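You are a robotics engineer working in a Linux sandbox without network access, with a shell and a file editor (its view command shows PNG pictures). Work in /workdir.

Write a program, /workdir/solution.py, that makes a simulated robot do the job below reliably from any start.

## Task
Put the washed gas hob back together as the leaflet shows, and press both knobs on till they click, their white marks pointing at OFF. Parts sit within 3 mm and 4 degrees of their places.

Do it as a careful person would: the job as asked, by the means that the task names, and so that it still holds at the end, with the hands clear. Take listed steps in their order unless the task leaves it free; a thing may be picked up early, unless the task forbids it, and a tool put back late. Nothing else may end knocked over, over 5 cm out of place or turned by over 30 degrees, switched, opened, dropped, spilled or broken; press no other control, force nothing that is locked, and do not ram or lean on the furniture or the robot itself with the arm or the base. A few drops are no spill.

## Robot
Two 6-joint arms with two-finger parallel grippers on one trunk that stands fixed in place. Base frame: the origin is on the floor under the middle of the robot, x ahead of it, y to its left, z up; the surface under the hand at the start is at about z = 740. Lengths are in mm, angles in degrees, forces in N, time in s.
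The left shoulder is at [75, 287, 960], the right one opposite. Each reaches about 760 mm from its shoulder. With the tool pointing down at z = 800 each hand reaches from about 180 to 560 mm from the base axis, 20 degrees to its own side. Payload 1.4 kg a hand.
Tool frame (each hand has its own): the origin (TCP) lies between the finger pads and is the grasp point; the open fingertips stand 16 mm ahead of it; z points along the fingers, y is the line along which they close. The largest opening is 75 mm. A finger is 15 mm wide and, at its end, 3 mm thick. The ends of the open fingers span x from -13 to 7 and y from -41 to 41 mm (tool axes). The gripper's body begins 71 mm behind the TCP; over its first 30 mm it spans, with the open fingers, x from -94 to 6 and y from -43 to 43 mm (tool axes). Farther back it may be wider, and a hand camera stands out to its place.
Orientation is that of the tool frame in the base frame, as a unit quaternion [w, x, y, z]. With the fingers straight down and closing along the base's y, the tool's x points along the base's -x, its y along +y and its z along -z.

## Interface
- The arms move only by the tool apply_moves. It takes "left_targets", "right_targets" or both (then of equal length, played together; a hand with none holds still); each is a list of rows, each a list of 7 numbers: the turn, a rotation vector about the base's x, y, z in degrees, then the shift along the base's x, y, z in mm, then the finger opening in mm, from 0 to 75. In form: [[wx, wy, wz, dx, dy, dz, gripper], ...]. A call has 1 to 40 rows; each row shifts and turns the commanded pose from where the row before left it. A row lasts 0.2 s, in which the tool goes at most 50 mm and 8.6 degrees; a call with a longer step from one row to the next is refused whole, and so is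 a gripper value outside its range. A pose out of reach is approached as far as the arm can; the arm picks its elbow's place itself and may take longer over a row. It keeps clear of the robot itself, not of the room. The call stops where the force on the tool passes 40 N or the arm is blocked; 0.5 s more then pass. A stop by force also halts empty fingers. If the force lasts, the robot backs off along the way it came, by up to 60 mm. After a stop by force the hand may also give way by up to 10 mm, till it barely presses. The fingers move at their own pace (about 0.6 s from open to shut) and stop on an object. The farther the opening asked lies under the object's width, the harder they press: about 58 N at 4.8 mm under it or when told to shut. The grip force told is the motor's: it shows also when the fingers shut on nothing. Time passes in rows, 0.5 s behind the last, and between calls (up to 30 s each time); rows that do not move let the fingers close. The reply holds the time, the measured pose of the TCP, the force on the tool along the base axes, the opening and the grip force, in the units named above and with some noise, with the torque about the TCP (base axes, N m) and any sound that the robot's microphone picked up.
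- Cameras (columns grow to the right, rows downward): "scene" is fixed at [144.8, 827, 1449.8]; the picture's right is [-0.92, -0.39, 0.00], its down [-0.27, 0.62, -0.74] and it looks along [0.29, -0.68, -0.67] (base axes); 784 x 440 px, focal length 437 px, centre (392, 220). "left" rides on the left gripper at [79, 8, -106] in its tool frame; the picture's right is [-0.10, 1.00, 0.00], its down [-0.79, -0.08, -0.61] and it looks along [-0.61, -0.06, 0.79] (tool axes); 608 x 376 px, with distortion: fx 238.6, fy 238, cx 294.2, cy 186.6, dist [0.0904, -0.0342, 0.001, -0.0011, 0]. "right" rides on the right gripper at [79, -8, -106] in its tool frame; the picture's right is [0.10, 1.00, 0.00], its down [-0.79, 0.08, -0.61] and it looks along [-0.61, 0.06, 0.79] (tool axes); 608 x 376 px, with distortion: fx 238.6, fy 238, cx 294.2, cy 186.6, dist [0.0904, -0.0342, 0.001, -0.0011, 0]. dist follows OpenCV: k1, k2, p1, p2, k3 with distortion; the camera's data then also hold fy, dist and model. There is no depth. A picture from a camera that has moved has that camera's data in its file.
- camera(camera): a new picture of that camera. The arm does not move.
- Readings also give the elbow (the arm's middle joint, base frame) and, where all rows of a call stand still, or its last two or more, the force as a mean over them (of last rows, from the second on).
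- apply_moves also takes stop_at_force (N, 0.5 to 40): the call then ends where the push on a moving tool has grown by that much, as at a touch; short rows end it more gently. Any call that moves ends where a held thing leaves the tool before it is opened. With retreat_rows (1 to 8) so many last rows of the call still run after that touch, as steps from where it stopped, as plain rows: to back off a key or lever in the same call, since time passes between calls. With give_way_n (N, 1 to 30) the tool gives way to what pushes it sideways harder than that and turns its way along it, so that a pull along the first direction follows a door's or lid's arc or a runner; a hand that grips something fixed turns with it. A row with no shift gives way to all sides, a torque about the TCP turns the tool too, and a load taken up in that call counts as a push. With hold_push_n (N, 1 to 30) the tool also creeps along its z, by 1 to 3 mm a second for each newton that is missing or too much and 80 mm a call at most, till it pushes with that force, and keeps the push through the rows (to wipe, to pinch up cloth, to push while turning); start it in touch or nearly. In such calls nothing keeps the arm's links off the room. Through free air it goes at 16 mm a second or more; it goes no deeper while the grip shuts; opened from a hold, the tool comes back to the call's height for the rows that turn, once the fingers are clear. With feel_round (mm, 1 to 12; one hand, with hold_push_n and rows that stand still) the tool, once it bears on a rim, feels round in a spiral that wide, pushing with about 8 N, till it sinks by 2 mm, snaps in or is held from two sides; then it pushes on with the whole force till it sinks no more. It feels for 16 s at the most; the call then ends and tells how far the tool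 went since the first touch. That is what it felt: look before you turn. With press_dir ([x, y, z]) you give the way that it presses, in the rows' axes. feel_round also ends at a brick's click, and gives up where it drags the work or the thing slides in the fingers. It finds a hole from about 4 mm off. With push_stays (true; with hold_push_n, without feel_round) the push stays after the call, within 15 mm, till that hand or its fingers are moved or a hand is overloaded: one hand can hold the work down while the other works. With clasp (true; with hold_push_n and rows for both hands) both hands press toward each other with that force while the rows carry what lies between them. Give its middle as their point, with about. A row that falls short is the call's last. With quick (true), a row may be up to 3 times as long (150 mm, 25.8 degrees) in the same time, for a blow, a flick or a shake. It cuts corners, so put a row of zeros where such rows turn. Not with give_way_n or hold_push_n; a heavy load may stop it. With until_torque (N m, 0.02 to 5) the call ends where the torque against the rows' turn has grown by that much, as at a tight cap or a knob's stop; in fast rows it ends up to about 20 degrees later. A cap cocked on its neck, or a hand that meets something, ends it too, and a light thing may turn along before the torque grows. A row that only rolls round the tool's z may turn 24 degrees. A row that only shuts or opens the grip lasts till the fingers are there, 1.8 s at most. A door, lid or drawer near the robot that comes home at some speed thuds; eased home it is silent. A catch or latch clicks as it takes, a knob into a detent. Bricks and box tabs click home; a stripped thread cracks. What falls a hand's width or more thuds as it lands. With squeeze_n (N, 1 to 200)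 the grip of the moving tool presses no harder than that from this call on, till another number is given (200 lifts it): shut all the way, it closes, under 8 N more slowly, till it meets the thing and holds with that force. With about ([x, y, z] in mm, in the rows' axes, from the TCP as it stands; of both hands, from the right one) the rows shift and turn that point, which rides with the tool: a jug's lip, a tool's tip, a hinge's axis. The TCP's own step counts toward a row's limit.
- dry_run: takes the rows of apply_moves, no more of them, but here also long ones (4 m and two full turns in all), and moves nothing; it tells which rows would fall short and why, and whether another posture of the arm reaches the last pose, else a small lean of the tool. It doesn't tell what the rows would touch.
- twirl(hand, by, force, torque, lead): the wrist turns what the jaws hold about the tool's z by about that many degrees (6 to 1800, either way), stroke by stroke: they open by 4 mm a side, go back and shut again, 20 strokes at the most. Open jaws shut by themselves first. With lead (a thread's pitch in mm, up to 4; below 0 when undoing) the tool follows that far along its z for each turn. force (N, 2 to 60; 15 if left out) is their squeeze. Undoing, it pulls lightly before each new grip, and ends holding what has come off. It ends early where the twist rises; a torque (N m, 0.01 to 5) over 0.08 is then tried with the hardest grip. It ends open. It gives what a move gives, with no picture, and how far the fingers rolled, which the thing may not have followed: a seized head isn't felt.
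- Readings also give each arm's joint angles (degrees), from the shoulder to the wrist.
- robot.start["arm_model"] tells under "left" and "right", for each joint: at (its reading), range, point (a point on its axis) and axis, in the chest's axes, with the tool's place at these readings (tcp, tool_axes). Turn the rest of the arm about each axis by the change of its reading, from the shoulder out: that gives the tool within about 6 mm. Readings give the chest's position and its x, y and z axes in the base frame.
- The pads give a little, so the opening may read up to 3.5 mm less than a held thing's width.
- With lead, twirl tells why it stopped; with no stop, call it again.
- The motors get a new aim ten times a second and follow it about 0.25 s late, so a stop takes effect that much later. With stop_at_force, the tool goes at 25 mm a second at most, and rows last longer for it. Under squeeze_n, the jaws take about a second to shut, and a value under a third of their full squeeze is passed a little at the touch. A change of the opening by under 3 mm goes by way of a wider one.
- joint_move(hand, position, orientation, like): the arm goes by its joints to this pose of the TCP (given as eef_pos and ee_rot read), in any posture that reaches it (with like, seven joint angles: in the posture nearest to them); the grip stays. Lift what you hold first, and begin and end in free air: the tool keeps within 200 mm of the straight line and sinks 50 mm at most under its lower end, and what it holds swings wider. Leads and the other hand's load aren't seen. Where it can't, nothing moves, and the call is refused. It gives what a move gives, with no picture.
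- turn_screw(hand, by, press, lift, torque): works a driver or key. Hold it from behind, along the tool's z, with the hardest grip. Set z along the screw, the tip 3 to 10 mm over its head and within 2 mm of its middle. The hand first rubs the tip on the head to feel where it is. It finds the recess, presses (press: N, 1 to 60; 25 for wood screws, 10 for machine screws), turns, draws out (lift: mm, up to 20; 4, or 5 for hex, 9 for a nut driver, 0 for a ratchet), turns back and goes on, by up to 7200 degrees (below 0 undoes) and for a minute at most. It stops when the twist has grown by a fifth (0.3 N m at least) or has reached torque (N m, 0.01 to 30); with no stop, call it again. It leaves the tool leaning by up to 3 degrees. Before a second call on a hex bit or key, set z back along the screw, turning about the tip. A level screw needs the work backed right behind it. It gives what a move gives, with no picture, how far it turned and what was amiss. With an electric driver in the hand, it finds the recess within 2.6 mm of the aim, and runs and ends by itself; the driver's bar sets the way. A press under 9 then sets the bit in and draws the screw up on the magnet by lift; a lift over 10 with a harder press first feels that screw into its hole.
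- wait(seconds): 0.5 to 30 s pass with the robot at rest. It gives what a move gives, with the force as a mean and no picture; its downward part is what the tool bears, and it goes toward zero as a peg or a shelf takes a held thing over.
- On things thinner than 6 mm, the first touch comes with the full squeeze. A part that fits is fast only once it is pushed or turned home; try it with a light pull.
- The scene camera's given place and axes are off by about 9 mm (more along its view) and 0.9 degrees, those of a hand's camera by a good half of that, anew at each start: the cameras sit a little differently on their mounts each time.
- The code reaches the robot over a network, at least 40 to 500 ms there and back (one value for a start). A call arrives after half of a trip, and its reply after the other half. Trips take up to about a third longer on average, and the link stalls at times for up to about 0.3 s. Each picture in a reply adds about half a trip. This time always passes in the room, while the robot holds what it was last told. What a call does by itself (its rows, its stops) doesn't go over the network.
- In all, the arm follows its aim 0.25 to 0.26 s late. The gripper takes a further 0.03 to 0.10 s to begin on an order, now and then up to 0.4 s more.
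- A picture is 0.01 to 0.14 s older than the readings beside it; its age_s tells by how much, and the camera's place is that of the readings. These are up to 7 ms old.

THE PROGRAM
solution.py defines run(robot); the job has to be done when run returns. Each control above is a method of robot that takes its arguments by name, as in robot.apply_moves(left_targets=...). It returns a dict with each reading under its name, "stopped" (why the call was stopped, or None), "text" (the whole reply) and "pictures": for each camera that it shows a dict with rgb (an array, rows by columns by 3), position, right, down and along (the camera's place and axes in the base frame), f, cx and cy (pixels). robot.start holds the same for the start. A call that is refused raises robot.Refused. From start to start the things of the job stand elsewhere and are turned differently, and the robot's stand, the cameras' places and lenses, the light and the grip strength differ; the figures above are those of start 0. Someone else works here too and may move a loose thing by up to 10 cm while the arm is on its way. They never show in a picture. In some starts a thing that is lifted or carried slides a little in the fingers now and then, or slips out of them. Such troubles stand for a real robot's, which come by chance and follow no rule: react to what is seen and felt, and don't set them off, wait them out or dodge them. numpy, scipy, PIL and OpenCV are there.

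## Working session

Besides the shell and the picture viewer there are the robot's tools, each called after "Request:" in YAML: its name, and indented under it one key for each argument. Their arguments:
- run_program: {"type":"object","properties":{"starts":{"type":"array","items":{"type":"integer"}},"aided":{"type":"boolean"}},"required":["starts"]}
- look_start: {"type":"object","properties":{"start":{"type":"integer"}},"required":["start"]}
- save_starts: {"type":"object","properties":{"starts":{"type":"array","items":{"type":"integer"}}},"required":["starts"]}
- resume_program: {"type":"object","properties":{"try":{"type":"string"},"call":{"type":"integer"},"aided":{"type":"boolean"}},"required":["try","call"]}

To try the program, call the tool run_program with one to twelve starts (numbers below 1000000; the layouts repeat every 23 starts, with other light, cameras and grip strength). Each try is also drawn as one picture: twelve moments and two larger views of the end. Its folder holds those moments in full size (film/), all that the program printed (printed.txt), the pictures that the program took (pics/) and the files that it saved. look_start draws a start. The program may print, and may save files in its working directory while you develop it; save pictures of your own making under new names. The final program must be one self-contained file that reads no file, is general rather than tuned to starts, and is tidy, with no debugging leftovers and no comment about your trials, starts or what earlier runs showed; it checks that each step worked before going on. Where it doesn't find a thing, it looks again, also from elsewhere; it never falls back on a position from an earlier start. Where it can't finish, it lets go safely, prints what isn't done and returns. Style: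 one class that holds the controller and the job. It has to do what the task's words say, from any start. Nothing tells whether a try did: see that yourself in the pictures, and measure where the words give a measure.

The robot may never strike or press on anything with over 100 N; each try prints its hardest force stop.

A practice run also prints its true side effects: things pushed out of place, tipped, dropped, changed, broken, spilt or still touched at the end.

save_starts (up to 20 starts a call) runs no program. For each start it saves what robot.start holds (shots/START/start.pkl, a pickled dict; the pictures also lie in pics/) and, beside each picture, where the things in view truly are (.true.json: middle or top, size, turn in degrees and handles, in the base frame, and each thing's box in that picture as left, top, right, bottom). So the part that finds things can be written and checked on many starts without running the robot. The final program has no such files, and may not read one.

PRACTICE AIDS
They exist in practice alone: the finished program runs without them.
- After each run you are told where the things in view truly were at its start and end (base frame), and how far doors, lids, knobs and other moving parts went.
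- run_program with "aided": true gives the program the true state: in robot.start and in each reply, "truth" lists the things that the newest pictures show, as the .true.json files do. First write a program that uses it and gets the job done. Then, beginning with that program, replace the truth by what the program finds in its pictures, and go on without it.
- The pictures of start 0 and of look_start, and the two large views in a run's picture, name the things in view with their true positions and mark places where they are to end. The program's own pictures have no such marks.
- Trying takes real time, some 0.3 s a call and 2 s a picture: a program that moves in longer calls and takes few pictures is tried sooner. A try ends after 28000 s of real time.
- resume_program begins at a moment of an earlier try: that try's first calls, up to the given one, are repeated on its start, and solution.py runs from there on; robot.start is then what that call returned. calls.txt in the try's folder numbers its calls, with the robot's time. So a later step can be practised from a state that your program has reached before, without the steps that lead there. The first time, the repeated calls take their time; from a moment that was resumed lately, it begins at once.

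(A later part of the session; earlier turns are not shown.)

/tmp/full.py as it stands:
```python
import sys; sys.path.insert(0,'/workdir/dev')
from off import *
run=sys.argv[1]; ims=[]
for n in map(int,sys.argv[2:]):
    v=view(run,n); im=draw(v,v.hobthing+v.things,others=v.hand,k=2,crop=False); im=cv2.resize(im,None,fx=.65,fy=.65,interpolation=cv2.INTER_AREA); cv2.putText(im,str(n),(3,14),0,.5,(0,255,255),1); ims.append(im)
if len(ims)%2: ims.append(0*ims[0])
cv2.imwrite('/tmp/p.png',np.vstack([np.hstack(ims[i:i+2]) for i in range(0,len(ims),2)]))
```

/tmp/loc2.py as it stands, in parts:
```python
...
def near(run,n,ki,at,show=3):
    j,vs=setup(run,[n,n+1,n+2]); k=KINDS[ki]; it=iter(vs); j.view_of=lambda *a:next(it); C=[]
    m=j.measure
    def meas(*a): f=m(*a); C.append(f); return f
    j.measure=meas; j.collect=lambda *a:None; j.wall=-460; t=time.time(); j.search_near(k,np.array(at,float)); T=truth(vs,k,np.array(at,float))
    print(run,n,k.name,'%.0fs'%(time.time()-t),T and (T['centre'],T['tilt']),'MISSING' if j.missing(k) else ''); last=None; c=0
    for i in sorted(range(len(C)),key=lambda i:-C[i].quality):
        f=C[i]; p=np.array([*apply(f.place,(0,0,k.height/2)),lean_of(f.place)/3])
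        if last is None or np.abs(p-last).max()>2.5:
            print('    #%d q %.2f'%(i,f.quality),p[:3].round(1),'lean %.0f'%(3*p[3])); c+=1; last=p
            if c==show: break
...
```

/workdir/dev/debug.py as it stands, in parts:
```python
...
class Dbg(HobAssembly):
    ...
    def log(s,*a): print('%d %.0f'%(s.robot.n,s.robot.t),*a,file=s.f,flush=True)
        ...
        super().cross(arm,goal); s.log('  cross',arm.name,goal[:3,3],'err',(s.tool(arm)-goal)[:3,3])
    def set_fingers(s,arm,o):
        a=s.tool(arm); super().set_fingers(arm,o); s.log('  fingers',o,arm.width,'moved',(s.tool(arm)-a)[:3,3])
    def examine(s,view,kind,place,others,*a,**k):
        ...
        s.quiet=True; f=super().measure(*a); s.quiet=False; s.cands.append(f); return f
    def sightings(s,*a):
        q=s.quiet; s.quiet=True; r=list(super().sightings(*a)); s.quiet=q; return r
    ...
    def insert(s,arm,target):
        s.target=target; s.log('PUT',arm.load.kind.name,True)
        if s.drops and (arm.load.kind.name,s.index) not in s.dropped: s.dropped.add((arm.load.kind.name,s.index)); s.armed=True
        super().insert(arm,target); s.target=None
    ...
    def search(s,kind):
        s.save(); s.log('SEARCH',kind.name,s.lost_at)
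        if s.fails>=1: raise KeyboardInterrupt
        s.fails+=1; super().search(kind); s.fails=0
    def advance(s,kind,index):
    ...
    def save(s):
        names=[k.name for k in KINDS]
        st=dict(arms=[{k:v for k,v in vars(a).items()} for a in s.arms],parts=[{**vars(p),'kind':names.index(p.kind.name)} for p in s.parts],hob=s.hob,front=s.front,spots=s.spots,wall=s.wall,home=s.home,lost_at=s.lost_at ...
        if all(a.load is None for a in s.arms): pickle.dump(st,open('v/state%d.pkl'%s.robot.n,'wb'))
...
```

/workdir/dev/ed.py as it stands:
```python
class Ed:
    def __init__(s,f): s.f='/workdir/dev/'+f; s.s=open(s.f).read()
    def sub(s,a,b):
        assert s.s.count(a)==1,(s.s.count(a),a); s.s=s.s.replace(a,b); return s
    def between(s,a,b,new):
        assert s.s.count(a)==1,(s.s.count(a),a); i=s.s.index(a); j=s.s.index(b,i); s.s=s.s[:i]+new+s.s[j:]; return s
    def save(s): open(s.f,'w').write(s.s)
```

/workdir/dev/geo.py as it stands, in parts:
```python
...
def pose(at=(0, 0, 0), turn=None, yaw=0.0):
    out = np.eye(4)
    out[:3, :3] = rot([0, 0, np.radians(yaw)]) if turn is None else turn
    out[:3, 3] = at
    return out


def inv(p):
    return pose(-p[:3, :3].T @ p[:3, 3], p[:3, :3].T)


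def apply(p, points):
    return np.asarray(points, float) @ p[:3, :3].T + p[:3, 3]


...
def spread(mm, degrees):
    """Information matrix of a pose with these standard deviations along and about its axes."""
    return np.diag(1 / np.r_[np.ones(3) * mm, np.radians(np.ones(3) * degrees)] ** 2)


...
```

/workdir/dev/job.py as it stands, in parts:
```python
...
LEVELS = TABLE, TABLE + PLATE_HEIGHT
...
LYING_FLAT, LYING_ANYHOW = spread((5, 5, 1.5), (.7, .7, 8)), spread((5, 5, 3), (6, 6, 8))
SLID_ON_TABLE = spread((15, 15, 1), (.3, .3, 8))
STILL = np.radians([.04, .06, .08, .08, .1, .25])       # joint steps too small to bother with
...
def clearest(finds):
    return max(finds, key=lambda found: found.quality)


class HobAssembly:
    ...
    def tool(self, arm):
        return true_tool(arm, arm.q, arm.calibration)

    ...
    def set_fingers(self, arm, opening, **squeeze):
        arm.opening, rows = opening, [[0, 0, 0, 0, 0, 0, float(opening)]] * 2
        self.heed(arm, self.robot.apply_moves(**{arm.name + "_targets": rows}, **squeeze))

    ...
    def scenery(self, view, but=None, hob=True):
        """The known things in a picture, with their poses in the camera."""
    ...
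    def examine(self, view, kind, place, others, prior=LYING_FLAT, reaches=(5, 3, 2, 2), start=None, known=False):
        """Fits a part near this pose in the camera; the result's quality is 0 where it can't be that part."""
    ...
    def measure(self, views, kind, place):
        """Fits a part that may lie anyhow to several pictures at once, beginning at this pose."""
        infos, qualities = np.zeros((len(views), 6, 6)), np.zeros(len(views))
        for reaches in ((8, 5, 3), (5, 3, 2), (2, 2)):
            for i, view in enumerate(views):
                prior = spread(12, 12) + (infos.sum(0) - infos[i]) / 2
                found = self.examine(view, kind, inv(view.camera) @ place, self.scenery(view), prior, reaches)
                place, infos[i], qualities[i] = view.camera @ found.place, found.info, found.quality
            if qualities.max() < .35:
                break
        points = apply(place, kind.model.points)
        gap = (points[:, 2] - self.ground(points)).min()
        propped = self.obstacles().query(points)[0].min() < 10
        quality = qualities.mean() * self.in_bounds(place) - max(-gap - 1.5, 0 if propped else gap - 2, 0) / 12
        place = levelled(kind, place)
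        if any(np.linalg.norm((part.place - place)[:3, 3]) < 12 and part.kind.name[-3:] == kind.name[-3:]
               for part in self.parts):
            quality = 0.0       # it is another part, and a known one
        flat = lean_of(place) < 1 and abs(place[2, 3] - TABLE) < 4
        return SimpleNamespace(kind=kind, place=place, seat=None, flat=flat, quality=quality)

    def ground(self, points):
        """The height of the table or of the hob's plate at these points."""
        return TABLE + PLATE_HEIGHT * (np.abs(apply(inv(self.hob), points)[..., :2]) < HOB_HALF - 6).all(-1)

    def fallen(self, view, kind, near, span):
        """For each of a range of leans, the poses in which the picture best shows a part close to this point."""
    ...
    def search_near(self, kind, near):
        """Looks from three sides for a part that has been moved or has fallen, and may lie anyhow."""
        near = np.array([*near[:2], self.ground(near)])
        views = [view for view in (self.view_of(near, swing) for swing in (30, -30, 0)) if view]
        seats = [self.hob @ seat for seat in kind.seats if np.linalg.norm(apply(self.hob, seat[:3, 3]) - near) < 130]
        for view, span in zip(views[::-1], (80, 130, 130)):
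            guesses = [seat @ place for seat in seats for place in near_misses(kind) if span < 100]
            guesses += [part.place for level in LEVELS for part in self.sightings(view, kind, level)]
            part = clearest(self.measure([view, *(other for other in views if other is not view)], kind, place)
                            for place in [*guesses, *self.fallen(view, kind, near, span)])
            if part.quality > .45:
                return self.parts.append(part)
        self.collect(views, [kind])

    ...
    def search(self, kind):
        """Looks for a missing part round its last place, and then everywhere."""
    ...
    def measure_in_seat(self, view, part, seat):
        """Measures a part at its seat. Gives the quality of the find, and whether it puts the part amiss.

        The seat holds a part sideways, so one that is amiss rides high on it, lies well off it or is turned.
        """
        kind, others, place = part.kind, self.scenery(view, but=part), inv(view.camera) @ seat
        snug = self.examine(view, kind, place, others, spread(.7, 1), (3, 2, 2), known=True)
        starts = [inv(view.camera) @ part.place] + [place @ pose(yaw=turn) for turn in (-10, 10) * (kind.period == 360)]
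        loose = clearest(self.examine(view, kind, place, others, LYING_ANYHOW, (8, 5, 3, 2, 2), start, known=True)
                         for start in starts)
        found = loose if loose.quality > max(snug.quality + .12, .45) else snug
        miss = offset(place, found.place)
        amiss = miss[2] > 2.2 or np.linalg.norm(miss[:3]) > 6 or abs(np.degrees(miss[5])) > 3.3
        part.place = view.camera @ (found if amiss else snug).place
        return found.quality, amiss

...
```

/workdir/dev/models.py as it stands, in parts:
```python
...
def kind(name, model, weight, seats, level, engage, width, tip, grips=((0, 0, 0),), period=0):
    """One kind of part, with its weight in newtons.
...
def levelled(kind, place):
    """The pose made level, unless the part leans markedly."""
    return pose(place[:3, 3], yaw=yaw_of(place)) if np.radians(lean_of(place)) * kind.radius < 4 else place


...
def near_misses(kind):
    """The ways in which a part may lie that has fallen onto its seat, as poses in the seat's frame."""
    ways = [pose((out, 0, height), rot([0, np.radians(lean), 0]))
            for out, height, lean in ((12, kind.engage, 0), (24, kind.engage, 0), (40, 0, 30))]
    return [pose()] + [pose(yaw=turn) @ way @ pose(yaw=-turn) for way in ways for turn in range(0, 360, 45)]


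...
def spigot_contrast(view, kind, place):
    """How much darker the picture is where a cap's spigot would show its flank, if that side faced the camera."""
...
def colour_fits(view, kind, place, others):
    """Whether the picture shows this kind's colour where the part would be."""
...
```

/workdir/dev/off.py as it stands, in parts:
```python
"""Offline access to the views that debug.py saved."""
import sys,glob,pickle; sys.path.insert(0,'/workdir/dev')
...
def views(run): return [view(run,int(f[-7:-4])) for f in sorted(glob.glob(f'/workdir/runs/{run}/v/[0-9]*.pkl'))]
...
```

```bash
cd /workdir/dev && PYTHONPATH=. python3 - <<'E'
from ed import Ed
e=Ed('job.py')
e.sub('''0 if propped else gap - 2, 0) / 12
        place = levelled(kind, place)
''','''0 if propped else gap - 4, 0) / 12
        place = levelled(kind, place)
        if "cap" in kind.name and abs(place[2, 2]) > .7:
            contrast = max(spigot_contrast(view, kind, inv(view.camera) @ place) for view in views)
            quality *= (contrast > .45) == (place[2, 2] < 0)
''')
e.sub('''    def ground(self, points):''','''    def measure_seat(self, views, kind, seat):
        """The same for a part that may have fallen right into this seat."""
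        sights = [(view, kind, inv(view.camera) @ seat, self.scenery(view)) for view in views]
        qualities = [self.examine(*sight, SNUG, (3, 2, 2), known=True).quality * colour_fits(*sight) for sight in sights]
        return SimpleNamespace(kind=kind, place=seat, seat=None, flat=False, quality=np.median(qualities) + .05)

    def ground(self, points):''')
e.sub('''others, spread(.7, 1), (3, 2, 2), known=True)''','''others, SNUG, (3, 2, 2), known=True)''')
e.sub('''SLID_ON_TABLE = spread((15, 15, 1), (.3, .3, 8))''','''SNUG, SLID_ON_TABLE = spread(.7, 1), spread((15, 15, 1), (.3, .3, 8))''')
e.between('''        seats = [self.hob @ seat for seat in kind.seats if np''','''            if part.quality > .45:''','''        taken = [part.seat for part in self.parts if part.kind is kind]
        seats = [self.hob @ seat for index, seat in enumerate(kind.seats)
                 if index not in taken and np.linalg.norm(apply(self.hob, seat[:3, 3]) - near) < 130]
        for view, span in zip(views[::-1], (80, 130, 130)):
            guesses = [seat @ place for seat in seats for place in near_misses(kind) if span < 100]
            guesses += [part.place for level in LEVELS for part in self.sightings(view, kind, level)]
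            finds = [self.measure([view, *(other for other in views if other is not view)], kind, place)
                     for place in [*guesses, *self.fallen(view, kind, near, span)]]
            part = clearest(finds + [self.measure_seat(views, kind, seat) for seat in seats])
''')
e.save()
e=Ed('models.py')
e.sub('''    return [pose()] + [pose(yaw=turn) @ way''','''    return [pose(yaw=turn) @ way''')
e.save()
e=Ed('debug.py')
e.sub('''    def sightings(s,*a):''','''    def measure_seat(s,*a):
        s.quiet=True; f=super().measure_seat(*a); s.quiet=False; s.cands.append(f); return f
    def tip_upright(s,plan):
        s.log('TIP'); super().tip_upright(plan)
    def sightings(s,*a):''')
e.sub('''def set_fingers(s,arm,o):
        a=s.tool(arm); super().set_fingers(arm,o);''','''def set_fingers(s,arm,o,**k):
        a=s.tool(arm); super().set_fingers(arm,o,**k);''')
e.sub('''        if s.fails>=1: raise KeyboardInterrupt
        s.fails+=1; super().search(kind); s.fails=0''','''        try: super().search(kind)
        except LookupError as e: s.log('TROUBLE',e); raise''')
e.save()
E
cd /workdir; sed -i 's/    j.measure=meas;/    ms=j.measure_seat\n    def meas2(*a): f=ms(*a); C.append(f); return f\n    j.measure_seat=meas2; j.measure=meas;/' /tmp/loc2.py
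(python3 /tmp/loc2.py 049*323:97 049*325:128,146,90 049*326:113,71,50,18 > /tmp/a.txt 2>&1 &  python3 /tmp/loc2.py 049*327:88,55 049*328:132 049*329:132,162,61 049*324:73,53 > /tmp/b.txt 2>&1; wait); cat /tmp/a.txt /tmp/b.txt; for r in 322 324 325 328 329; do echo $r $(ls runs/049_start$r/v | grep state | sed 's/state//;s/.pkl//' | sort -n | tr '\n' ' '); done; grep -hE "NEAR|RIGHTING" runs/049_start32[2459]/log.txt | grep -E -A1 "180\)|90\)" | cut -c1-140 | grep NEAR
```

```text
049_start323 97 large burner cap 12s ([649.0, 54.0, 822.0], 0) 
    #51 q 0.78 [634.   51.1 821.4] lean 0
    #3 q 0.55 [638.2  57.9 825.1] lean 12
    #14 q 0.52 [629.8  52.7 824.5] lean 0
049_start325 90 large burner cap 66s ([245.0, 294.0, 748.0], 180) 
    #81 q 0.66 [236.7 292.2 749.1] lean 179
    #13 q 0.40 [365.1 179.2 768.4] lean 81
    #62 q 0.25 [232.  284.  755.6] lean 36
049_start325 128 large burner cap 12s ([318.0, 346.0, 748.0], 0) 
    #0 q 0.97 [310.8 343.6 746.1] lean 0
    #5 q 0.39 [310.5 343.1 744.6] lean 11
    #13 q 0.19 [288.  337.8 764.9] lean 90
049_start325 146 small burner cap 11s ([518.0, -85.0, 822.0], 0) 
    #51 q 0.57 [505.6 -87.7 821.4] lean 0
    #3 q 0.39 [506.1 -87.2 835.9] lean 0
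    #28 q 0.33 [490.3 -90.2 805.2] lean 28
049_start326 18 drip ring 12s ([517.0, 66.0, 798.0], 0) 
    #48 q 0.80 [524.2  59.4 799. ] lean 0
    #7 q 0.47 [521.1  57.7 801.9] lean 0
    #24 q 0.45 [523.3  58.3 797.8] lean 0
049_start326 50 large burner crown 13s ([517.0, 68.0, 811.0], 0) 
    #29 q 0.64 [524.   59.7 812.1] lean 0
    #27 q 0.53 [522.9  60.6 811.5] lean 20
    #46 q 0.44 [523.1  58.8 829.5] lean 163
049_start326 71 small burner crown 27s ([524.0, -87.0, 811.0], 54) 
    #69 q 0.47 [528.4 -91.  815.8] lean 116
    #39 q 0.31 [526.5 -94.4 818.4] lean 112
    #11 q 0.29 [ 543.3 -112.8  816.4] lean 0
049_start326 113 large burner cap 10s ([515.0, 88.0, 829.0], 0) 
    #12 q 0.62 [522.   80.7 828.4] lean 0
    #3 q 0.37 [527.1  76.7 824.9] lean 0
    #0 q 0.19 [525.9  51.7 822.9] lean 0
049_start327 55 large burner crown 12s ([618.0, 160.0, 819.0], 0) 
    #15 q 0.76 [608.5 155.8 819.8] lean 0
    #27 q 0.61 [607.8 155.9 824. ] lean 11
    #48 q 0.55 [609.4 155.5 832.2] lean 169
049_start327 88 large burner cap 12s ([626.0, 172.0, 822.0], 0) 
    #51 q 0.62 [616.3 167.6 821.4] lean 0
    #7 q 0.46 [610.9 162.7 828.2] lean 13
    #0 q 0.45 [623.2 154.8 819.2] lean 18
049_start328 132 large burner cap 13s ([358.0, 162.0, 748.0], 0) 
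    #1 q 0.95 [357.3 163.4 747.2] lean 0
    #6 q 0.71 [358.5 162.7 748.6] lean 19
    #21 q 0.22 [349.  168.9 762.7] lean 128
049_start329 61 large burner crown 13s ([486.0, 60.0, 811.0], 0) 
    #51 q 0.63 [489.9  61.8 811.5] lean 0
    #27 q 0.52 [488.1  62.5 810.4] lean 20
    #7 q 0.52 [488.8  61.9 813.2] lean 0
049_start329 132 large burner cap 13s ([287.0, -513.0, 748.0], 180) 
    #23 q 0.82 [ 290.4 -510.8  752.7] lean 178
    #24 q 0.64 [ 287.3 -510.   753.5] lean 173
    #10 q 0.47 [ 284.6 -507.6  759.4] lean 43
049_start329 162 large burner cap 13s ([329.0, -439.0, 748.0], 0) 
    #0 q 0.93 [ 332.8 -437.3  748.5] lean 0
    #5 q 0.71 [ 331.  -437.1  747.9] lean 10
    #17 q 0.52 [ 312.1 -432.2  770.7] lean 108
049_start324 53 large burner crown 13s ([607.0, 18.0, 819.0], 0) 
    #24 q 0.82 [621.9  23.5 820.2] lean 0
    #48 q 0.63 [621.7  23.6 828.3] lean 179
    #8 q 0.58 [624.3  23.  822.4] lean 10
049_start324 73 small burner crown 11s ([615.0, -154.0, 811.0], 0) 
    #51 q 0.71 [ 633.  -148.6  811.5] lean 0
    #27 q 0.68 [ 634.1 -149.8  809.6] lean 13
    #25 q 0.67 [ 633.3 -149.2  812. ] lean 0
322 31 45 76 90 119 125 148 180 193 226 257 259 261 263 265
324 31 47 78 92 124 144 182 197 226 244 267 283 314 318 346 376
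325 31 45 74 90 122 143 179 200 234 247 274 301 330 359 369 396 410 430 438 440 442 444 446
328 31 45 74 88 121 138 174 189 231 255 281 310 349 362 391 414 443 474 496 521
329 31 45 74 88 115 121 135 152 172 200 217 245 267 295 309 324 350 375 402 429 457 484 497 503
199 535 NEAR small burner crown views 68 70 near [304.3 315.6 848.1] truth ([248.0, 314.0, 749.0], 180) cpu 14 found
232 614 NEAR small burner crown views 81 83 near [402.1  98.6 813.8] truth ([341.0, 79.0, 749.0], 180) cpu 11 found
250 640 NEAR large burner cap views 90 92 near [444.4 240.3 858.4] truth ([395.0, 235.0, 748.0], 180) cpu 12 found
273 710 NEAR large burner cap views 98 100 near [440.6 376.8 769.6] truth ([404.0, 431.0, 748.0], 180) cpu 12 found
289 754 NEAR large burner cap views 104 106 near [406.2 429.1 756. ] truth ([590.0, 528.0, 8.0], 180) cpu 54 missing
324 912 NEAR large burner cap views 117 119 near [ 638.2 -380.4  739.3] truth ([590.0, 528.0, 8.0], 180) cpu 53 missing
352 1049 NEAR large burner cap views 129 131 near [ 635.4 -380.5  739.9] truth ([590.0, 528.0, 8.0], 180) cpu 54 missing
51 147 NEAR drip ring views 18 20 near [467.3 323.1 844.5] truth ([476.0, 329.0, 748.0], 0) cpu 12 found
253 593 NEAR large burner cap views 90 92 near [290.5 182.4 870.4] truth ([245.0, 294.0, 748.0], 180) cpu 59 found
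307 762 NEAR large burner cap views 108 110 near [297.3 309.4 768.7] truth ([291.0, 271.0, 748.0], 180) cpu 12 found
338 851 NEAR large burner cap views 118 120 near [388.6  18.6 818.4] truth ([423.0, 6.0, 798.0], 180) cpu 10 found
225 584 NEAR small burner crown views 77 79 near [319.9 246.  855.1] truth ([275.0, 183.0, 749.0], 180) cpu 15 found
251 667 NEAR small burner crown views 85 87 near [ 311.9 -463.5  762.8] truth ([299.0, -476.0, 762.0], 90) cpu 11 found
315 830 NEAR large burner cap views 108 110 near [384.5 116.3 909.5] truth ([407.0, 80.0, 798.0], 180) cpu 10 found
330 870 NEAR large burner cap views 114 116 near [409.9  82.1 807.9] truth ([407.0, 80.0, 798.0], 180) cpu 11 found
356 948 NEAR large burner cap views 123 125 near [ 311.5 -465.2  767.2] truth ([258.0, -488.0, 748.0], 180) cpu 12 found
381 1020 NEAR large burner cap views 132 134 near [ 310.3 -464.   768.2] truth ([287.0, -513.0, 748.0], 180) cpu 13 found
408 1094 NEAR large burner cap views 142 144 near [ 308.  -463.1  767.2] truth ([258.0, -507.0, 748.0], 180) cpu 12 found
435 1168 NEAR large burner cap views 152 154 near [ 310.5 -463.7  765. ] truth ([279.0, -515.0, 748.0], 180) cpu 13 found
```

```bash
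cd /workdir && cat > solution.py <<'E'
import sys,os
sys.path.insert(0,'/workdir/dev')
import debug
R={324:(244,'small burner cap'),329:(309,'small burner cap'),322:(193,'large burner cap'),328:(189,'large burner cap'),325:(247,'small burner cap')}
def run(robot):
    n=int(os.getcwd().split('start')[-1].split('_')[0]); call,stop=R[n]
    debug.run(robot,stop=stop,resume=('049_start%d'%n,call))
E
```

```text
(no output)
```

Request:
resume_program:
  try: "049_start324"
  call: 244
  aided: true

```text
start 324: the program ran to its end; ended at 843 s after 82 calls; force stops 0; side effects: none; picture: runs/050_start324/film.png
truly, at the start (base frame, mm): gas hob middle [580.0, -61.0, 776.0], turned -89.0 degrees; drip ring middle [429.0, 377.0, 748.0], turned -168.0 degrees; large burner crown middle [335.0, -291.0, 749.0], turned -42.0 degrees; large burner cap middle [429.0, 237.0, 748.0], turned 15.0 degrees; pan support middle [697.0, 281.0, 765.0], turned 169.0 degrees; knob bezel middle [386.0, -195.0, 744.0], turned 145.0 degrees; drip ring middle [417.0, -448.0, 748.0], turned -77.0 degrees; small burner crown middle [368.0, 85.0, 749.0], turned 146.0 degrees; small burner cap middle [450.0, -299.0, 748.0], turned -94.0 degrees; pan support middle [689.0, -358.0, 765.0], turned -100.0 degrees; knob bezel middle [369.0, -119.0, 744.0], turned -27.0 degrees; hob knob middle [414.0, -18.0, 755.0], turned -155.0 degrees; hob knob middle [558.0, -449.0, 755.0], turned 67.0 degrees; colander middle [280.0, 780.0, 953.0], turned 110.0 degrees; potato middle [580.0, 740.0, 937.0], turned 90.0 degrees
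truly, at the end (base frame, mm): gas hob middle [580.0, -61.0, 776.0], turned -89.0 degrees; drip ring middle [613.0, 32.0, 798.0], turned 158.0 degrees; large burner crown middle [613.0, 33.0, 811.0], turned -31.0 degrees; large burner cap middle [613.0, 33.0, 822.0], turned 5.0 degrees; pan support middle [697.0, 281.0, 765.0], turned 169.0 degrees; knob bezel middle [386.0, -195.0, 744.0], turned 145.0 degrees; drip ring middle [616.0, -153.0, 798.0], turned 16.0 degrees; small burner crown middle [616.0, -154.0, 811.0], turned 151.0 degrees; small burner cap middle [450.0, -299.0, 748.0], turned -94.0 degrees; pan support middle [689.0, -358.0, 765.0], turned -100.0 degrees; knob bezel middle [369.0, -119.0, 744.0], turned -27.0 degrees; hob knob middle [414.0, -18.0, 755.0], turned -155.0 degrees; hob knob middle [558.0, -449.0, 755.0], turned 67.0 degrees; leaflet middle [836.0, -41.0, 873.0], turned -93.0 degrees; colander middle [280.0, 780.0, 953.0], turned 110.0 degrees
```

```bash
cd /workdir; dev/sm 050_start324 | cut -c1-150; W=150 dev/lg 050_start324 244 285 "examine|look|CAND"
```

```text
250 640 NEAR large burner cap views 1 3 near [444.4 240.3 858.4] truth ([395.0, 235.0, 748.0], 180) cpu 13 found
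250 640    CAND q 0.94 [408.1 237.3 750. ] lean 179 
250 640    CAND q 0.57 [406.4 237.6 748.4] lean 171 
250 640    CAND q 0.31 [378.7 243.6 767.5] lean 87 
250 640    CAND q 0.25 [400.5 239.2 752.9] lean 35 
250 640    CAND q 0.14 [392.  241.6 765.6] lean 116 
250 640    CAND q 0.06 [405.6 239.2 747.6] lean 163 
250 640    CAND q 0.01 [400.7 238.3 759.4] lean 175 
250 640    CAND q 0.00 [407.8 237.4 742.9] lean 0 
250 640 PLAN large burner cap left lean 179 tilt 11 az -10 cost 9.5 to [512.2  92.9 791. ] [(6)]
250 640 RIGHTING to lean 172
272 699 NEAR large burner cap views 9 11 near [512.1  92.6 810.6] truth ([500.0, 89.0, 798.0], 180) cpu 13 found
272 699    CAND q 0.98 [514.1  92.7 800.6] lean 179 
272 699    CAND q 0.35 [611.3  73.3 824. ] lean 35 
272 699    CAND q 0.18 [634.2  56.  816.9] lean 17 
272 699    CAND q 0.18 [638.7  42.3 818.3] lean 17 
272 699    CAND q 0.18 [655.7  23.9 825.9] lean 0 
272 699    CAND q 0.17 [651.1  47.7 833.8] lean 0 
272 699    CAND q 0.16 [586.2  36.4 819.1] lean 28 
272 699    CAND q 0.16 [588.8  35.8 828.3] lean 11 
272 699    CAND q 0.15 [674.7  39.  821.7] lean 33 
272 699 PLAN large burner cap right lean 179 tilt 60 az 0 cost 6.8 to [ 521.3 -211.   791. ] [(4)]
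272 699 RIGHTING to lean 122
301 788 NEAR large burner cap views 18 20 near [ 535.3 -209.2  813.6] truth ([511.0, -215.0, 798.0], 0) cpu 10 found
301 788    CAND q 0.82 [ 529.5 -210.7  797.4] lean 0 
301 788    CAND q 0.59 [ 527.  -211.9  800.2] lean 0 
301 788    CAND q 0.25 [ 528.6 -211.3  795.2] lean 19 
301 788    CAND q -0.00 [ 525.1 -214.6  802.7] lean 140 
301 788    CAND q -0.00 [ 527.8 -210.6  797.2] lean 142 
301 788    CAND q -0.00 [ 522.6 -211.1  806.5] lean 142 
301 788    CAND q 0.00 [ 527.2 -212.3  801.2] lean 160 
301 788    CAND q 0.00 [ 528.5 -211.6  803.2] lean 172 
301 788 PLAN large burner cap right lean 0 tilt 50 az 10 cost 4.2 to [627.4  37.3 814. ] [(11)]
325 842 VERDICT [('pan support', (261.8), -50.0, 12.0, 0), ('knob bezel', (116.5), -50.0, 0, 0), ('small burner cap', (222.1), -74.0, 0, 0), ('pan sup
325 842 END real 168s cpu 42
244 INSTALL large burner cap 0 real 0 cpu 0
244 SEARCH large burner cap [444.4 240.3 858.4]
245 cross left [387. 219.7 908.6] err [-1.1 2.5 -1.8]
247 cross left [397.9 279.7 908.6] err [-2.5 0. -2.2]
249 cross left [384.4 251.1 908.6] err [0.6 2.3 -0.7]
250 NEAR large burner cap views 1 3 near [444.4 240.3 858.4] truth ([395.0, 235.0, 748.0], 180) cpu 13 found
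250 PLAN large burner cap left lean 179 tilt 11 az -10 cost 9.5 to [512.2 92.9 791.] [np.int64(6)]
250 RIGHTING to lean 172
251 cross left [405.1 237.8 802.9] err [-0.6 2.1 1.6]
253 drive [1. -0.3 -18.9] err [0.4 -3.3 0.8] bias [0. -0.1 0.2 -0.2 -0. -0.]
254 drive [-1. -0.2 -25.] err [1.1 1.3 1.] bias [0.1 0.1 0.1 -0. -0. -0.]
256 fingers 0 57.0 moved [-0.2 0.3 -0.4]
257 drive [-0. 0.1 25.] err [-3. 0.2 -2.5] bias [0.1 -0.1 0.1 -0.2 -0. -0.]
258 load q 0.88 0.00 [0.1 0.1 0.1 | -0.2 -0.1 0.0] 
258 PUT large burner cap False
259 cross left [508.3 92.8 838.3] err [1.8 1.1 0.5]
260 load q 0.79 0.00 [0 0 0.1 | -0.1 0 -0.0] off [5.4 -0.5 -24.9 | -0.2 0.3 -0.2]
261 drive [-1. 0.1 -17.3] err [-0.3 -2.2 1.1] bias [0. -0.1 0.2 -0.1 -0. -0.]
262 press [-0.2 -0.6 -12.] err [0.4 0.4 3.7] bias [0. -0.1 0.2 -0.1 -0. -0.] F [-0.4 -0.3 1.5]
263 load q 0.43 0.43 [-0.1 0 0.1 | 0 -0.1 -0.0] off [0.8 0.4 -0.7 | -0.2 0.2 -0.1]
265 fingers 73 73.0 moved [0.1 -0.1 -0.1]
266 drive [0. 0.1 32.] err [-2.4 0.9 -3.2] bias [0. -0.1 -0.1 -0. -0. -0.]
266 SEARCH large burner cap [512.1 92.6 810.6]
267 cross left [451.3 88.5 959.6] err [0. 1.4 -4.1]
269 cross left [478.1 143.2 959.6] err [-1.2 0.3 -0.9]
271 cross left [457.4 119.4 959.6] err [1.9 1. -0.5]
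272 NEAR large burner cap views 9 11 near [512.1 92.6 810.6] truth ([500.0, 89.0, 798.0], 180) cpu 13 found
272 PLAN large burner cap right lean 179 tilt 60 az 0 cost 6.8 to [521.3 -211. 791.] [np.int64(4)]
272 RIGHTING to lean 122
273 cross left [220. 351.6 1020.] err [1. 1.2 2.8]
275 cross right [504.9 92.8 849.6] err [-0.9 -0.9 0.5]
277 drive [3.7 -1.4 -19.1] err [-3.2 2.6 2.9] bias [0.1 0. 0.4 -0.2 -0.1 0.]
278 drive [0.5 0.2 -27.4] err [0.7 0.1 0.9] bias [0.1 0. 0.4 -0. -0.1 0.]
280 drive [-2.6 1. -1.8] err [0.2 -3.1 -2.2] bias [0.1 0. 0.4 -0.2 -0.1 0.]
282 drive [1.6 0.6 2.1] err [-1.9 -1.3 -1.5] bias [0.1 0.1 0.4 -0.2 -0.1 0.]
284 fingers 0 57.2 moved [0.4 0.4 0.2]
285 drive [0.2 -0.3 24.9] err [-1.3 -0.8 -4.] bias [0.1 -0. 0.3 -0.2 -0.1 0.]
```

Request:
resume_program:
  try: "049_start322"
  call: 193
  aided: true

```text
start 322: the program ran to its end; ended at 818 s after 139 calls; force stops 1, the hardest at 40 N; side effects: none; picture: runs/051_start322/film.png
truly, at the start (base frame, mm): gas hob middle [491.0, 98.0, 776.0], turned -89.0 degrees; drip ring middle [371.0, 455.0, 748.0], turned -127.0 degrees; large burner crown middle [322.0, -153.0, 749.0], turned -89.0 degrees; large burner cap middle [318.0, 145.0, 748.0], turned -85.0 degrees; pan support middle [560.0, 410.0, 765.0], turned -84.0 degrees; knob bezel middle [396.0, 337.0, 744.0], turned -94.0 degrees; drip ring middle [317.0, -355.0, 748.0], turned -88.0 degrees; small burner crown middle [298.0, 319.0, 749.0], turned -93.0 degrees; small burner cap middle [306.0, -29.0, 748.0], turned -57.0 degrees; pan support middle [491.0, -197.0, 765.0], turned 102.0 degrees; knob bezel middle [266.0, 42.0, 744.0], turned 105.0 degrees; hob knob middle [245.0, 154.0, 755.0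], turned -159.0 degrees; hob knob middle [344.0, -244.0, 755.0], turned -16.0 degrees
truly, at the end (base frame, mm): gas hob middle [491.0, 98.0, 776.0], turned -89.0 degrees; drip ring middle [525.0, 191.0, 798.0], turned -172.0 degrees; large burner crown middle [524.0, 191.0, 811.0], turned -77.0 degrees; large burner cap middle [318.0, 145.0, 748.0], turned -85.0 degrees; pan support middle [560.0, 410.0, 765.0], turned -84.0 degrees; knob bezel middle [396.0, 337.0, 744.0], turned -94.0 degrees; drip ring middle [526.0, 6.0, 798.0], turned -37.0 degrees; small burner crown middle [526.0, 4.0, 811.0], turned -149.0 degrees; small burner cap middle [306.0, -29.0, 748.0], turned -57.0 degrees; pan support middle [491.0, -197.0, 765.0], turned 102.0 degrees; knob bezel middle [266.0, 42.0, 744.0], turned 105.0 degrees; hob knob middle [245.0, 154.0, 755.0], turned -159.0 degrees; hob knob middle [344.0, -244.0, 755.0], turned -16.0 degrees; leaflet middle [738.0, 92.0, 873.0], turned -89.0 degrees
```

Request:
resume_program:
  try: "049_start329"
  call: 309
  aided: true

```text
start 329: the program ran to its end; ended at 968 s after 62 calls; force stops 0; side effects: none; picture: runs/052_start329/film.png
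truly, at the start (base frame, mm): gas hob middle [451.0, -33.0, 776.0], turned -92.0 degrees; drip ring middle [291.0, 373.0, 748.0], turned 109.0 degrees; large burner crown middle [240.0, -131.0, 749.0], turned -7.0 degrees; large burner cap middle [205.0, 179.0, 748.0], turned 93.0 degrees; pan support middle [536.0, 303.0, 765.0], turned 111.0 degrees; knob bezel middle [252.0, -44.0, 744.0], turned 93.0 degrees; drip ring middle [302.0, -469.0, 748.0], turned -124.0 degrees; small burner crown middle [307.0, 245.0, 749.0], turned 110.0 degrees; small burner cap middle [206.0, -244.0, 748.0], turned -6.0 degrees; pan support middle [587.0, -381.0, 765.0], turned -70.0 degrees; knob bezel middle [272.0, 106.0, 744.0], turned 65.0 degrees; hob knob middle [201.0, 48.0, 755.0], turned -32.0 degrees; hob knob middle [385.0, -275.0, 755.0], turned -109.0 degrees; leaflet middle [694.0, -56.0, 873.0], turned -91.0 degrees
truly, at the end (base frame, mm): gas hob middle [451.0, -33.0, 776.0], turned -92.0 degrees; drip ring middle [488.0, 59.0, 798.0], turned 54.0 degrees; large burner crown middle [487.0, 60.0, 811.0], turned -20.0 degrees; large burner cap middle [487.0, 60.0, 822.0], turned 129.0 degrees; pan support middle [536.0, 303.0, 765.0], turned 111.0 degrees; knob bezel middle [252.0, -44.0, 744.0], turned 93.0 degrees; drip ring middle [482.0, -125.0, 798.0], turned -62.0 degrees; small burner crown middle [482.0, -126.0, 811.0], turned 158.0 degrees; small burner cap middle [206.0, -244.0, 748.0], turned -6.0 degrees; pan support middle [587.0, -381.0, 765.0], turned -70.0 degrees; knob bezel middle [272.0, 106.0, 744.0], turned 65.0 degrees; hob knob middle [201.0, 48.0, 755.0], turned -32.0 degrees; hob knob middle [385.0, -275.0, 755.0], turned -109.0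 degrees; leaflet middle [694.0, -56.0, 873.0], turned -91.0 degrees
```

```bash
cd /workdir; dev/sm 051_start322 CAND | cut -c1-170;  dev/sm 052_start329 CAND | cut -c1-150; W=150 dev/lg 050_start324 285 296 "examine|look|CAND"; grep -n "REPLY" runs/051_start322/log.txt | cut -c1-250
```

```text
199 535 NEAR small burner crown views 1 3 near [304.3 315.6 848.1] truth ([248.0, 314.0, 749.0], 180) cpu 13 found
199 535 PLAN small burner crown left lean 170 tilt -5 az 40 cost 12.7 to [414.4 248.6 791. ] [(2)]
199 535 RIGHTING to lean 174
221 582 TROUBLE the left hand does not come to rest at the small burner crown
223 586 PLAN small burner crown left lean 167 tilt 3 az 60 cost 13.1 to [414.4 248.6 791. ] [(3)]
223 586 RIGHTING to lean 174
241 613 TROUBLE the fingers closed to 60.8 mm on the small burner crown
250 630 NEAR small burner crown views 22 24 near [246.9 308.5 758.1] truth ([248.0, 314.0, 749.0], 180) cpu 13 found
250 630 PLAN small burner crown left lean 173 tilt -12 az -10 cost 9.8 to [414.4 248.6 791. ] [(4)]
250 630 RIGHTING to lean 172
282 700 NEAR small burner crown views 35 37 near [414.8 247.4 814.1] truth ([412.0, 247.0, 799.0], 180) cpu 10 found
282 700 PLAN small burner crown left lean 175 tilt 45 az -20 cost 5.1 to [414.4 248.6 791. ] [(2)]
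282 700 RIGHTING to lean 119
309 769 NEAR small burner crown views 44 46 near [422.2 247.6 817.3] truth ([414.0, 248.0, 799.0], 0) cpu 11 found
309 769 PLAN small burner crown left lean 0 tilt 27 az -10 cost 1.5 to [530.8   5.  802. ] [(7)]
331 817 VERDICT [('large burner cap', (212.5), -74.0, 0, 0), ('pan support', (221.1), -50.0, 5.0, 0), ('knob bezel', (147.7), -50.0, 0, 0), ('small burner cap', (225.3), 
331 817 END real 229s cpu 55
315 830 NEAR large burner cap views 1 3 near [384.5 116.3 909.5] truth ([407.0, 80.0, 798.0], 180) cpu 15 found
315 830 PLAN large burner cap left lean 178 tilt 55 az -10 cost 4.7 to [377.9 123.6 791. ] [(3)]
315 830 RIGHTING to lean 119
346 913 NEAR large burner cap views 12 14 near [388.5 121.5 811. ] truth ([381.0, 121.0, 798.0], 0) cpu 16 found
346 913 PLAN large burner cap left lean 0 tilt 20 az -20 cost 1.8 to [489.9  61.8 814. ] [(8)]
370 968 VERDICT [('large burner crown', (3.5), 0.0, 0, 0), ('large burner cap', (3.5), 0.0, 0, 0), ('pan support', (248.6), -50.0, 23.0, 0), ('knob be
370 968 END real 140s cpu 38
285 drive [0.2 -0.3 24.9] err [-1.3 -0.8 -4.] bias [0.1 -0. 0.3 -0.2 -0.1 0.]
286 load q 0.90 0.00 [-0.1 0.2 0.4 | 0.3 -0.2 -0.0] 
286 TIP
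287 cross right [435.3 -213.8 865.6] err [0.3 1. 0.8]
289 drive [-1. -1.1 -48.] err [0.1 -1.1 0.9] bias [0.1 0. 0.3 -0.2 -0.1 0.]
290 fingers 0 57.8 moved [-0.7 -0.5 -2.]
291 press [90.7 4.8 2.9] err [2.5 0.8 2.5] bias [0.1 0. 0.3 -0.2 -0.1 0.] F [0.3 0.8 0.3]
293 fingers 73 72.8 moved [-1.4 -0.7 -0.4]
294 drive [0.1 -0.2 31.9] err [-2.2 -0.1 -5.1] bias [0.1 -0.1 0.1 -0.2 -0.1 0.]
295 fingers 73 72.8 moved [0.1 0. 0.2]
295 SEARCH large burner cap [535.3 -209.2 813.6]
296 cross right [490.8 -249.9 959.4] err [0.7 1.5 -2.]
98:241 613   REPLY ['stopped in row 1 (left hand): the force on the tool passed its limit at 40 N (the readings are from after the stop); the commanded pose is now the measured one']
```

```bash
cd /workdir && W=150 dev/lg 051_start322 199 243 "look|CAND"; python3 /tmp/full.py 051_start322 3 4 5 20
```

```text
199 NEAR small burner crown views 1 3 near [304.3 315.6 848.1] truth ([248.0, 314.0, 749.0], 180) cpu 13 found
199 PLAN small burner crown left lean 170 tilt -5 az 40 cost 12.7 to [414.4 248.6 791.] [np.int64(2)]
199 RIGHTING to lean 174
200 cross left [252.6 313.2 805.9] err [2.4 0.2 2.4]
201 examine small burner crown q 0.65 share 0.65 n 78 [-0.6 0.4 -0.1 | 1.5 0.4 -0.0]
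202 drive [-2.8 -0.2 -20.5] err [2.8 1. 1.4] bias [0. 0.1 -0.2 0.1 -0.2 -0.]
203 drive [-2.7 -0.4 -34.1] err [1.7 0.7 3.6] bias [0. 0.4 -0.1 -0.2 -0.2 -0.]
204 examine small burner crown q 0.56 share 0.56 n 65 [1.3 -0.2 2.2 | 1.6 0.3 0.0]
204 examine small burner crown q 0.46 share 0.46 n 53 [-0.2 -0.9 0.5 | 0 0 -0.0]
205 drive [-0.3 -0.2 -5.6] err [0.4 -0. 5.4] bias [0. 0.9 -0.1 -0.7 -0.2 -0.]
206 examine small burner crown q 0.55 share 0.55 n 64 [0.5 0.2 1.3 | 0.9 -0.9 0.0]
206 examine small burner crown q 0.54 share 0.54 n 64 [0.4 -0.3 0.4 | 0 0 -0.0]
207 drive [0.4 0.1 -6.6] err [-1.5 -1.2 6.9] bias [0. 1.2 -0.1 -1.6 -0.2 -0.]
208 examine small burner crown q 0.58 share 0.58 n 76 [0.5 1.1 0.4 | 0.9 -0.5 0.0]
208 examine small burner crown q 0.55 share 0.55 n 70 [-0.6 -0.5 0.4 | 0 0 -0.0]
209 drive [2.5 0.6 -10.2] err [-1.3 0.3 9.9] bias [-0.1 1.2 -0.1 -1.8 -0.2 -0.]
210 examine small burner crown q 0.54 share 0.54 n 75 [-0.7 -0.4 -0.2 | 2.4 -0.5 -0.0]
210 examine small burner crown q 0.53 share 0.53 n 67 [-0.3 0.1 0 | 0 0 0.0]
211 drive [0.3 1.3 -12.4] err [-0.3 -0.8 12.4] bias [-0. 1.2 -0.1 -1.8 -0.2 -0.]
212 examine small burner crown q 0.55 share 0.55 n 73 [0.3 -0.4 0.2 | 0.2 0.5 0.0]
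212 examine small burner crown q 0.56 share 0.56 n 76 [0.6 -0.7 0.2 | 0 0 0.0]
213 drive [0.7 1. -14.7] err [-0.7 -0.8 14.6] bias [0. 1.2 -0.1 -1.8 -0.2 -0.]
214 examine small burner crown q 0.56 share 0.56 n 74 [-0.1 0 0.1 | 0.6 0 -0.0]
214 examine small burner crown q 0.55 share 0.55 n 73 [0.2 -0.4 0.1 | 0 0 -0.0]
215 drive [0.5 1.9 -14.7] err [-0.5 -1.4 14.7] bias [0.1 1.2 -0.1 -1.8 -0.2 -0.]
216 examine small burner crown q 0.56 share 0.56 n 72 [-0.1 -0.6 0.1 | 0.1 0.2 0.0]
216 examine small burner crown q 0.55 share 0.55 n 73 [-1.0 0.3 -0.1 | 0 0 0.0]
217 drive [0.5 1.6 -14.6] err [-0.5 -1.8 14.6] bias [0.1 1.2 -0.1 -1.8 -0.2 -0.]
218 examine small burner crown q 0.54 share 0.54 n 74 [0.1 0.3 -0.1 | -0.5 -0.2 0.0]
218 examine small burner crown q 0.56 share 0.56 n 74 [0.3 -1.0 0 | 0 0 -0.0]
219 drive [0.4 1.1 -14.5] err [-0.3 -1.2 14.4] bias [0.1 1.2 -0.1 -1.8 -0.2 -0.]
220 examine small burner crown q 0.60 share 0.60 n 78 [-0.2 0 0.1 | -0.5 0.5 -0.0]
220 examine small burner crown q 0.59 share 0.59 n 77 [0.2 -0.3 0.1 | 0 0 0.0]
221 drive [0. 1.8 -14.5] err [0.1 -1.7 14.5] bias [0.1 1.2 -0.1 -1.8 -0.2 -0.]
221 TROUBLE the left hand does not come to rest at the small burner crown
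221 RECOVER left None 66.0
222 fingers 75 75.0 moved [1.7 -1.5 1.5]
223 drive [-0. 0.2 39.8] err [1.8 -0.2 -6.2] bias [0.1 0.6 -0.1 -1.2 -0.2 -0.]
223 RECOVER right None 74.7
223 PLAN small burner crown left lean 167 tilt 3 az 60 cost 13.1 to [414.4 248.6 791.] [np.int64(3)]
223 RIGHTING to lean 174
224 cross left [253.4 313.7 803.] err [3.7 1.2 -2.7]
225 examine small burner crown q 0.67 share 0.67 n 83 [-0.5 1.7 -1.1 | 3.8 -0.1 0.0]
226 drive [-4.5 -1.8 -14.2] err [4.4 0.3 -1.1] bias [0. 0.5 -0. -0.7 -0.2 0.1]
227 drive [-4. -0.8 -32.4] err [3.2 1. 6.2] bias [0. 1.1 0.1 -1.3 -0.2 0.1]
228 examine small burner crown q 0.45 share 0.45 n 71 [-0.2 0.8 -1.5 | -1.1 -2.3 0.0]
228 examine small burner crown q 0.42 share 0.42 n 66 [-0.6 1.3 -0.1 | 0 0 0.0]
229 drive [-4.4 -2.1 -5.3] err [0.8 0.6 4.7] bias [0. 1.2 0.3 -1.8 -0.2 0.1]
230 examine small burner crown q 0.45 share 0.45 n 72 [-0.2 -0.5 -0.6 | -1.6 -0.4 0.0]
230 examine small burner crown q 0.45 share 0.45 n 73 [-1.9 1.3 -0.3 | -0.1 0 -0.0]
231 drive [-1.2 -0.7 -4.1] err [2.3 0.8 4.3] bias [0. 1.2 0.5 -1.8 -0.2 0.1]
232 examine small burner crown q 0.43 share 0.43 n 72 [0 -0.3 -0.6 | -1.0 -0.2 0.0]
232 examine small burner crown q 0.46 share 0.46 n 74 [-1.6 1.4 -0.4 | 0 0 -0.0]
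233 drive [-2.8 -0.6 -6.1] err [0.4 0. 6.] bias [0. 1.2 0.7 -1.8 -0.2 0.1]
234 examine small burner crown q 0.45 share 0.45 n 75 [-0.3 0.4 -0.5 | -0.6 -0.7 -0.0]
234 examine small burner crown q 0.44 share 0.44 n 72 [-2.2 1.0 -0.3 | 0 0 -0.0]
235 drive [-1.1 -0.9 -7.2] err [1.1 0.4 7.2] bias [0. 1.2 1. -1.8 -0.2 0.1]
236 examine small burner crown q 0.45 share 0.45 n 73 [-0.1 0.5 -0.8 | -0.6 -0.2 -0.0]
236 examine small burner crown q 0.45 share 0.45 n 75 [-1.8 1.0 -0.3 | 0 0 0.0]
237 drive [-0.9 -0.7 -8.9] err [0.1 1. 8.3] bias [-0.1 1.2 1.2 -1.8 -0.2 0.1]
238 examine small burner crown q 0.44 share 0.44 n 71 [-0.7 0.4 -0.2 | -0.3 -0.2 -0.0]
238 examine small burner crown q 0.34 share 0.34 n 48 [0.3 0.4 0.6 | 0 0 -0.0]
239 drive [-0.9 -1.9 -9.7] err [-1.6 1. 8.6] bias [-0.2 1.2 1.4 -1.8 -0.2 0.1]
240 examine small burner crown q 0.41 share 0.41 n 54 [-1.1 -0.5 0.5 | -3.4 -4.1 0.0]
240 examine small burner crown q 0.43 share 0.43 n 70 [-1.1 1.5 0.3 | -0.1 -0.1 -0.0]
241 REPLY ['stopped in row 1 (left hand): the force on the tool passed its limit at 40 N (the readings are from after the stop); the commanded pose is
241 fingers 0 60.8 moved [3.6 -1.8 2.1]
241 TROUBLE the fingers closed to 60.8 mm on the small burner crown
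241 RECOVER left None 60.8
242 fingers 74.8 74.4 moved [5.4 -1. 1.1]
```

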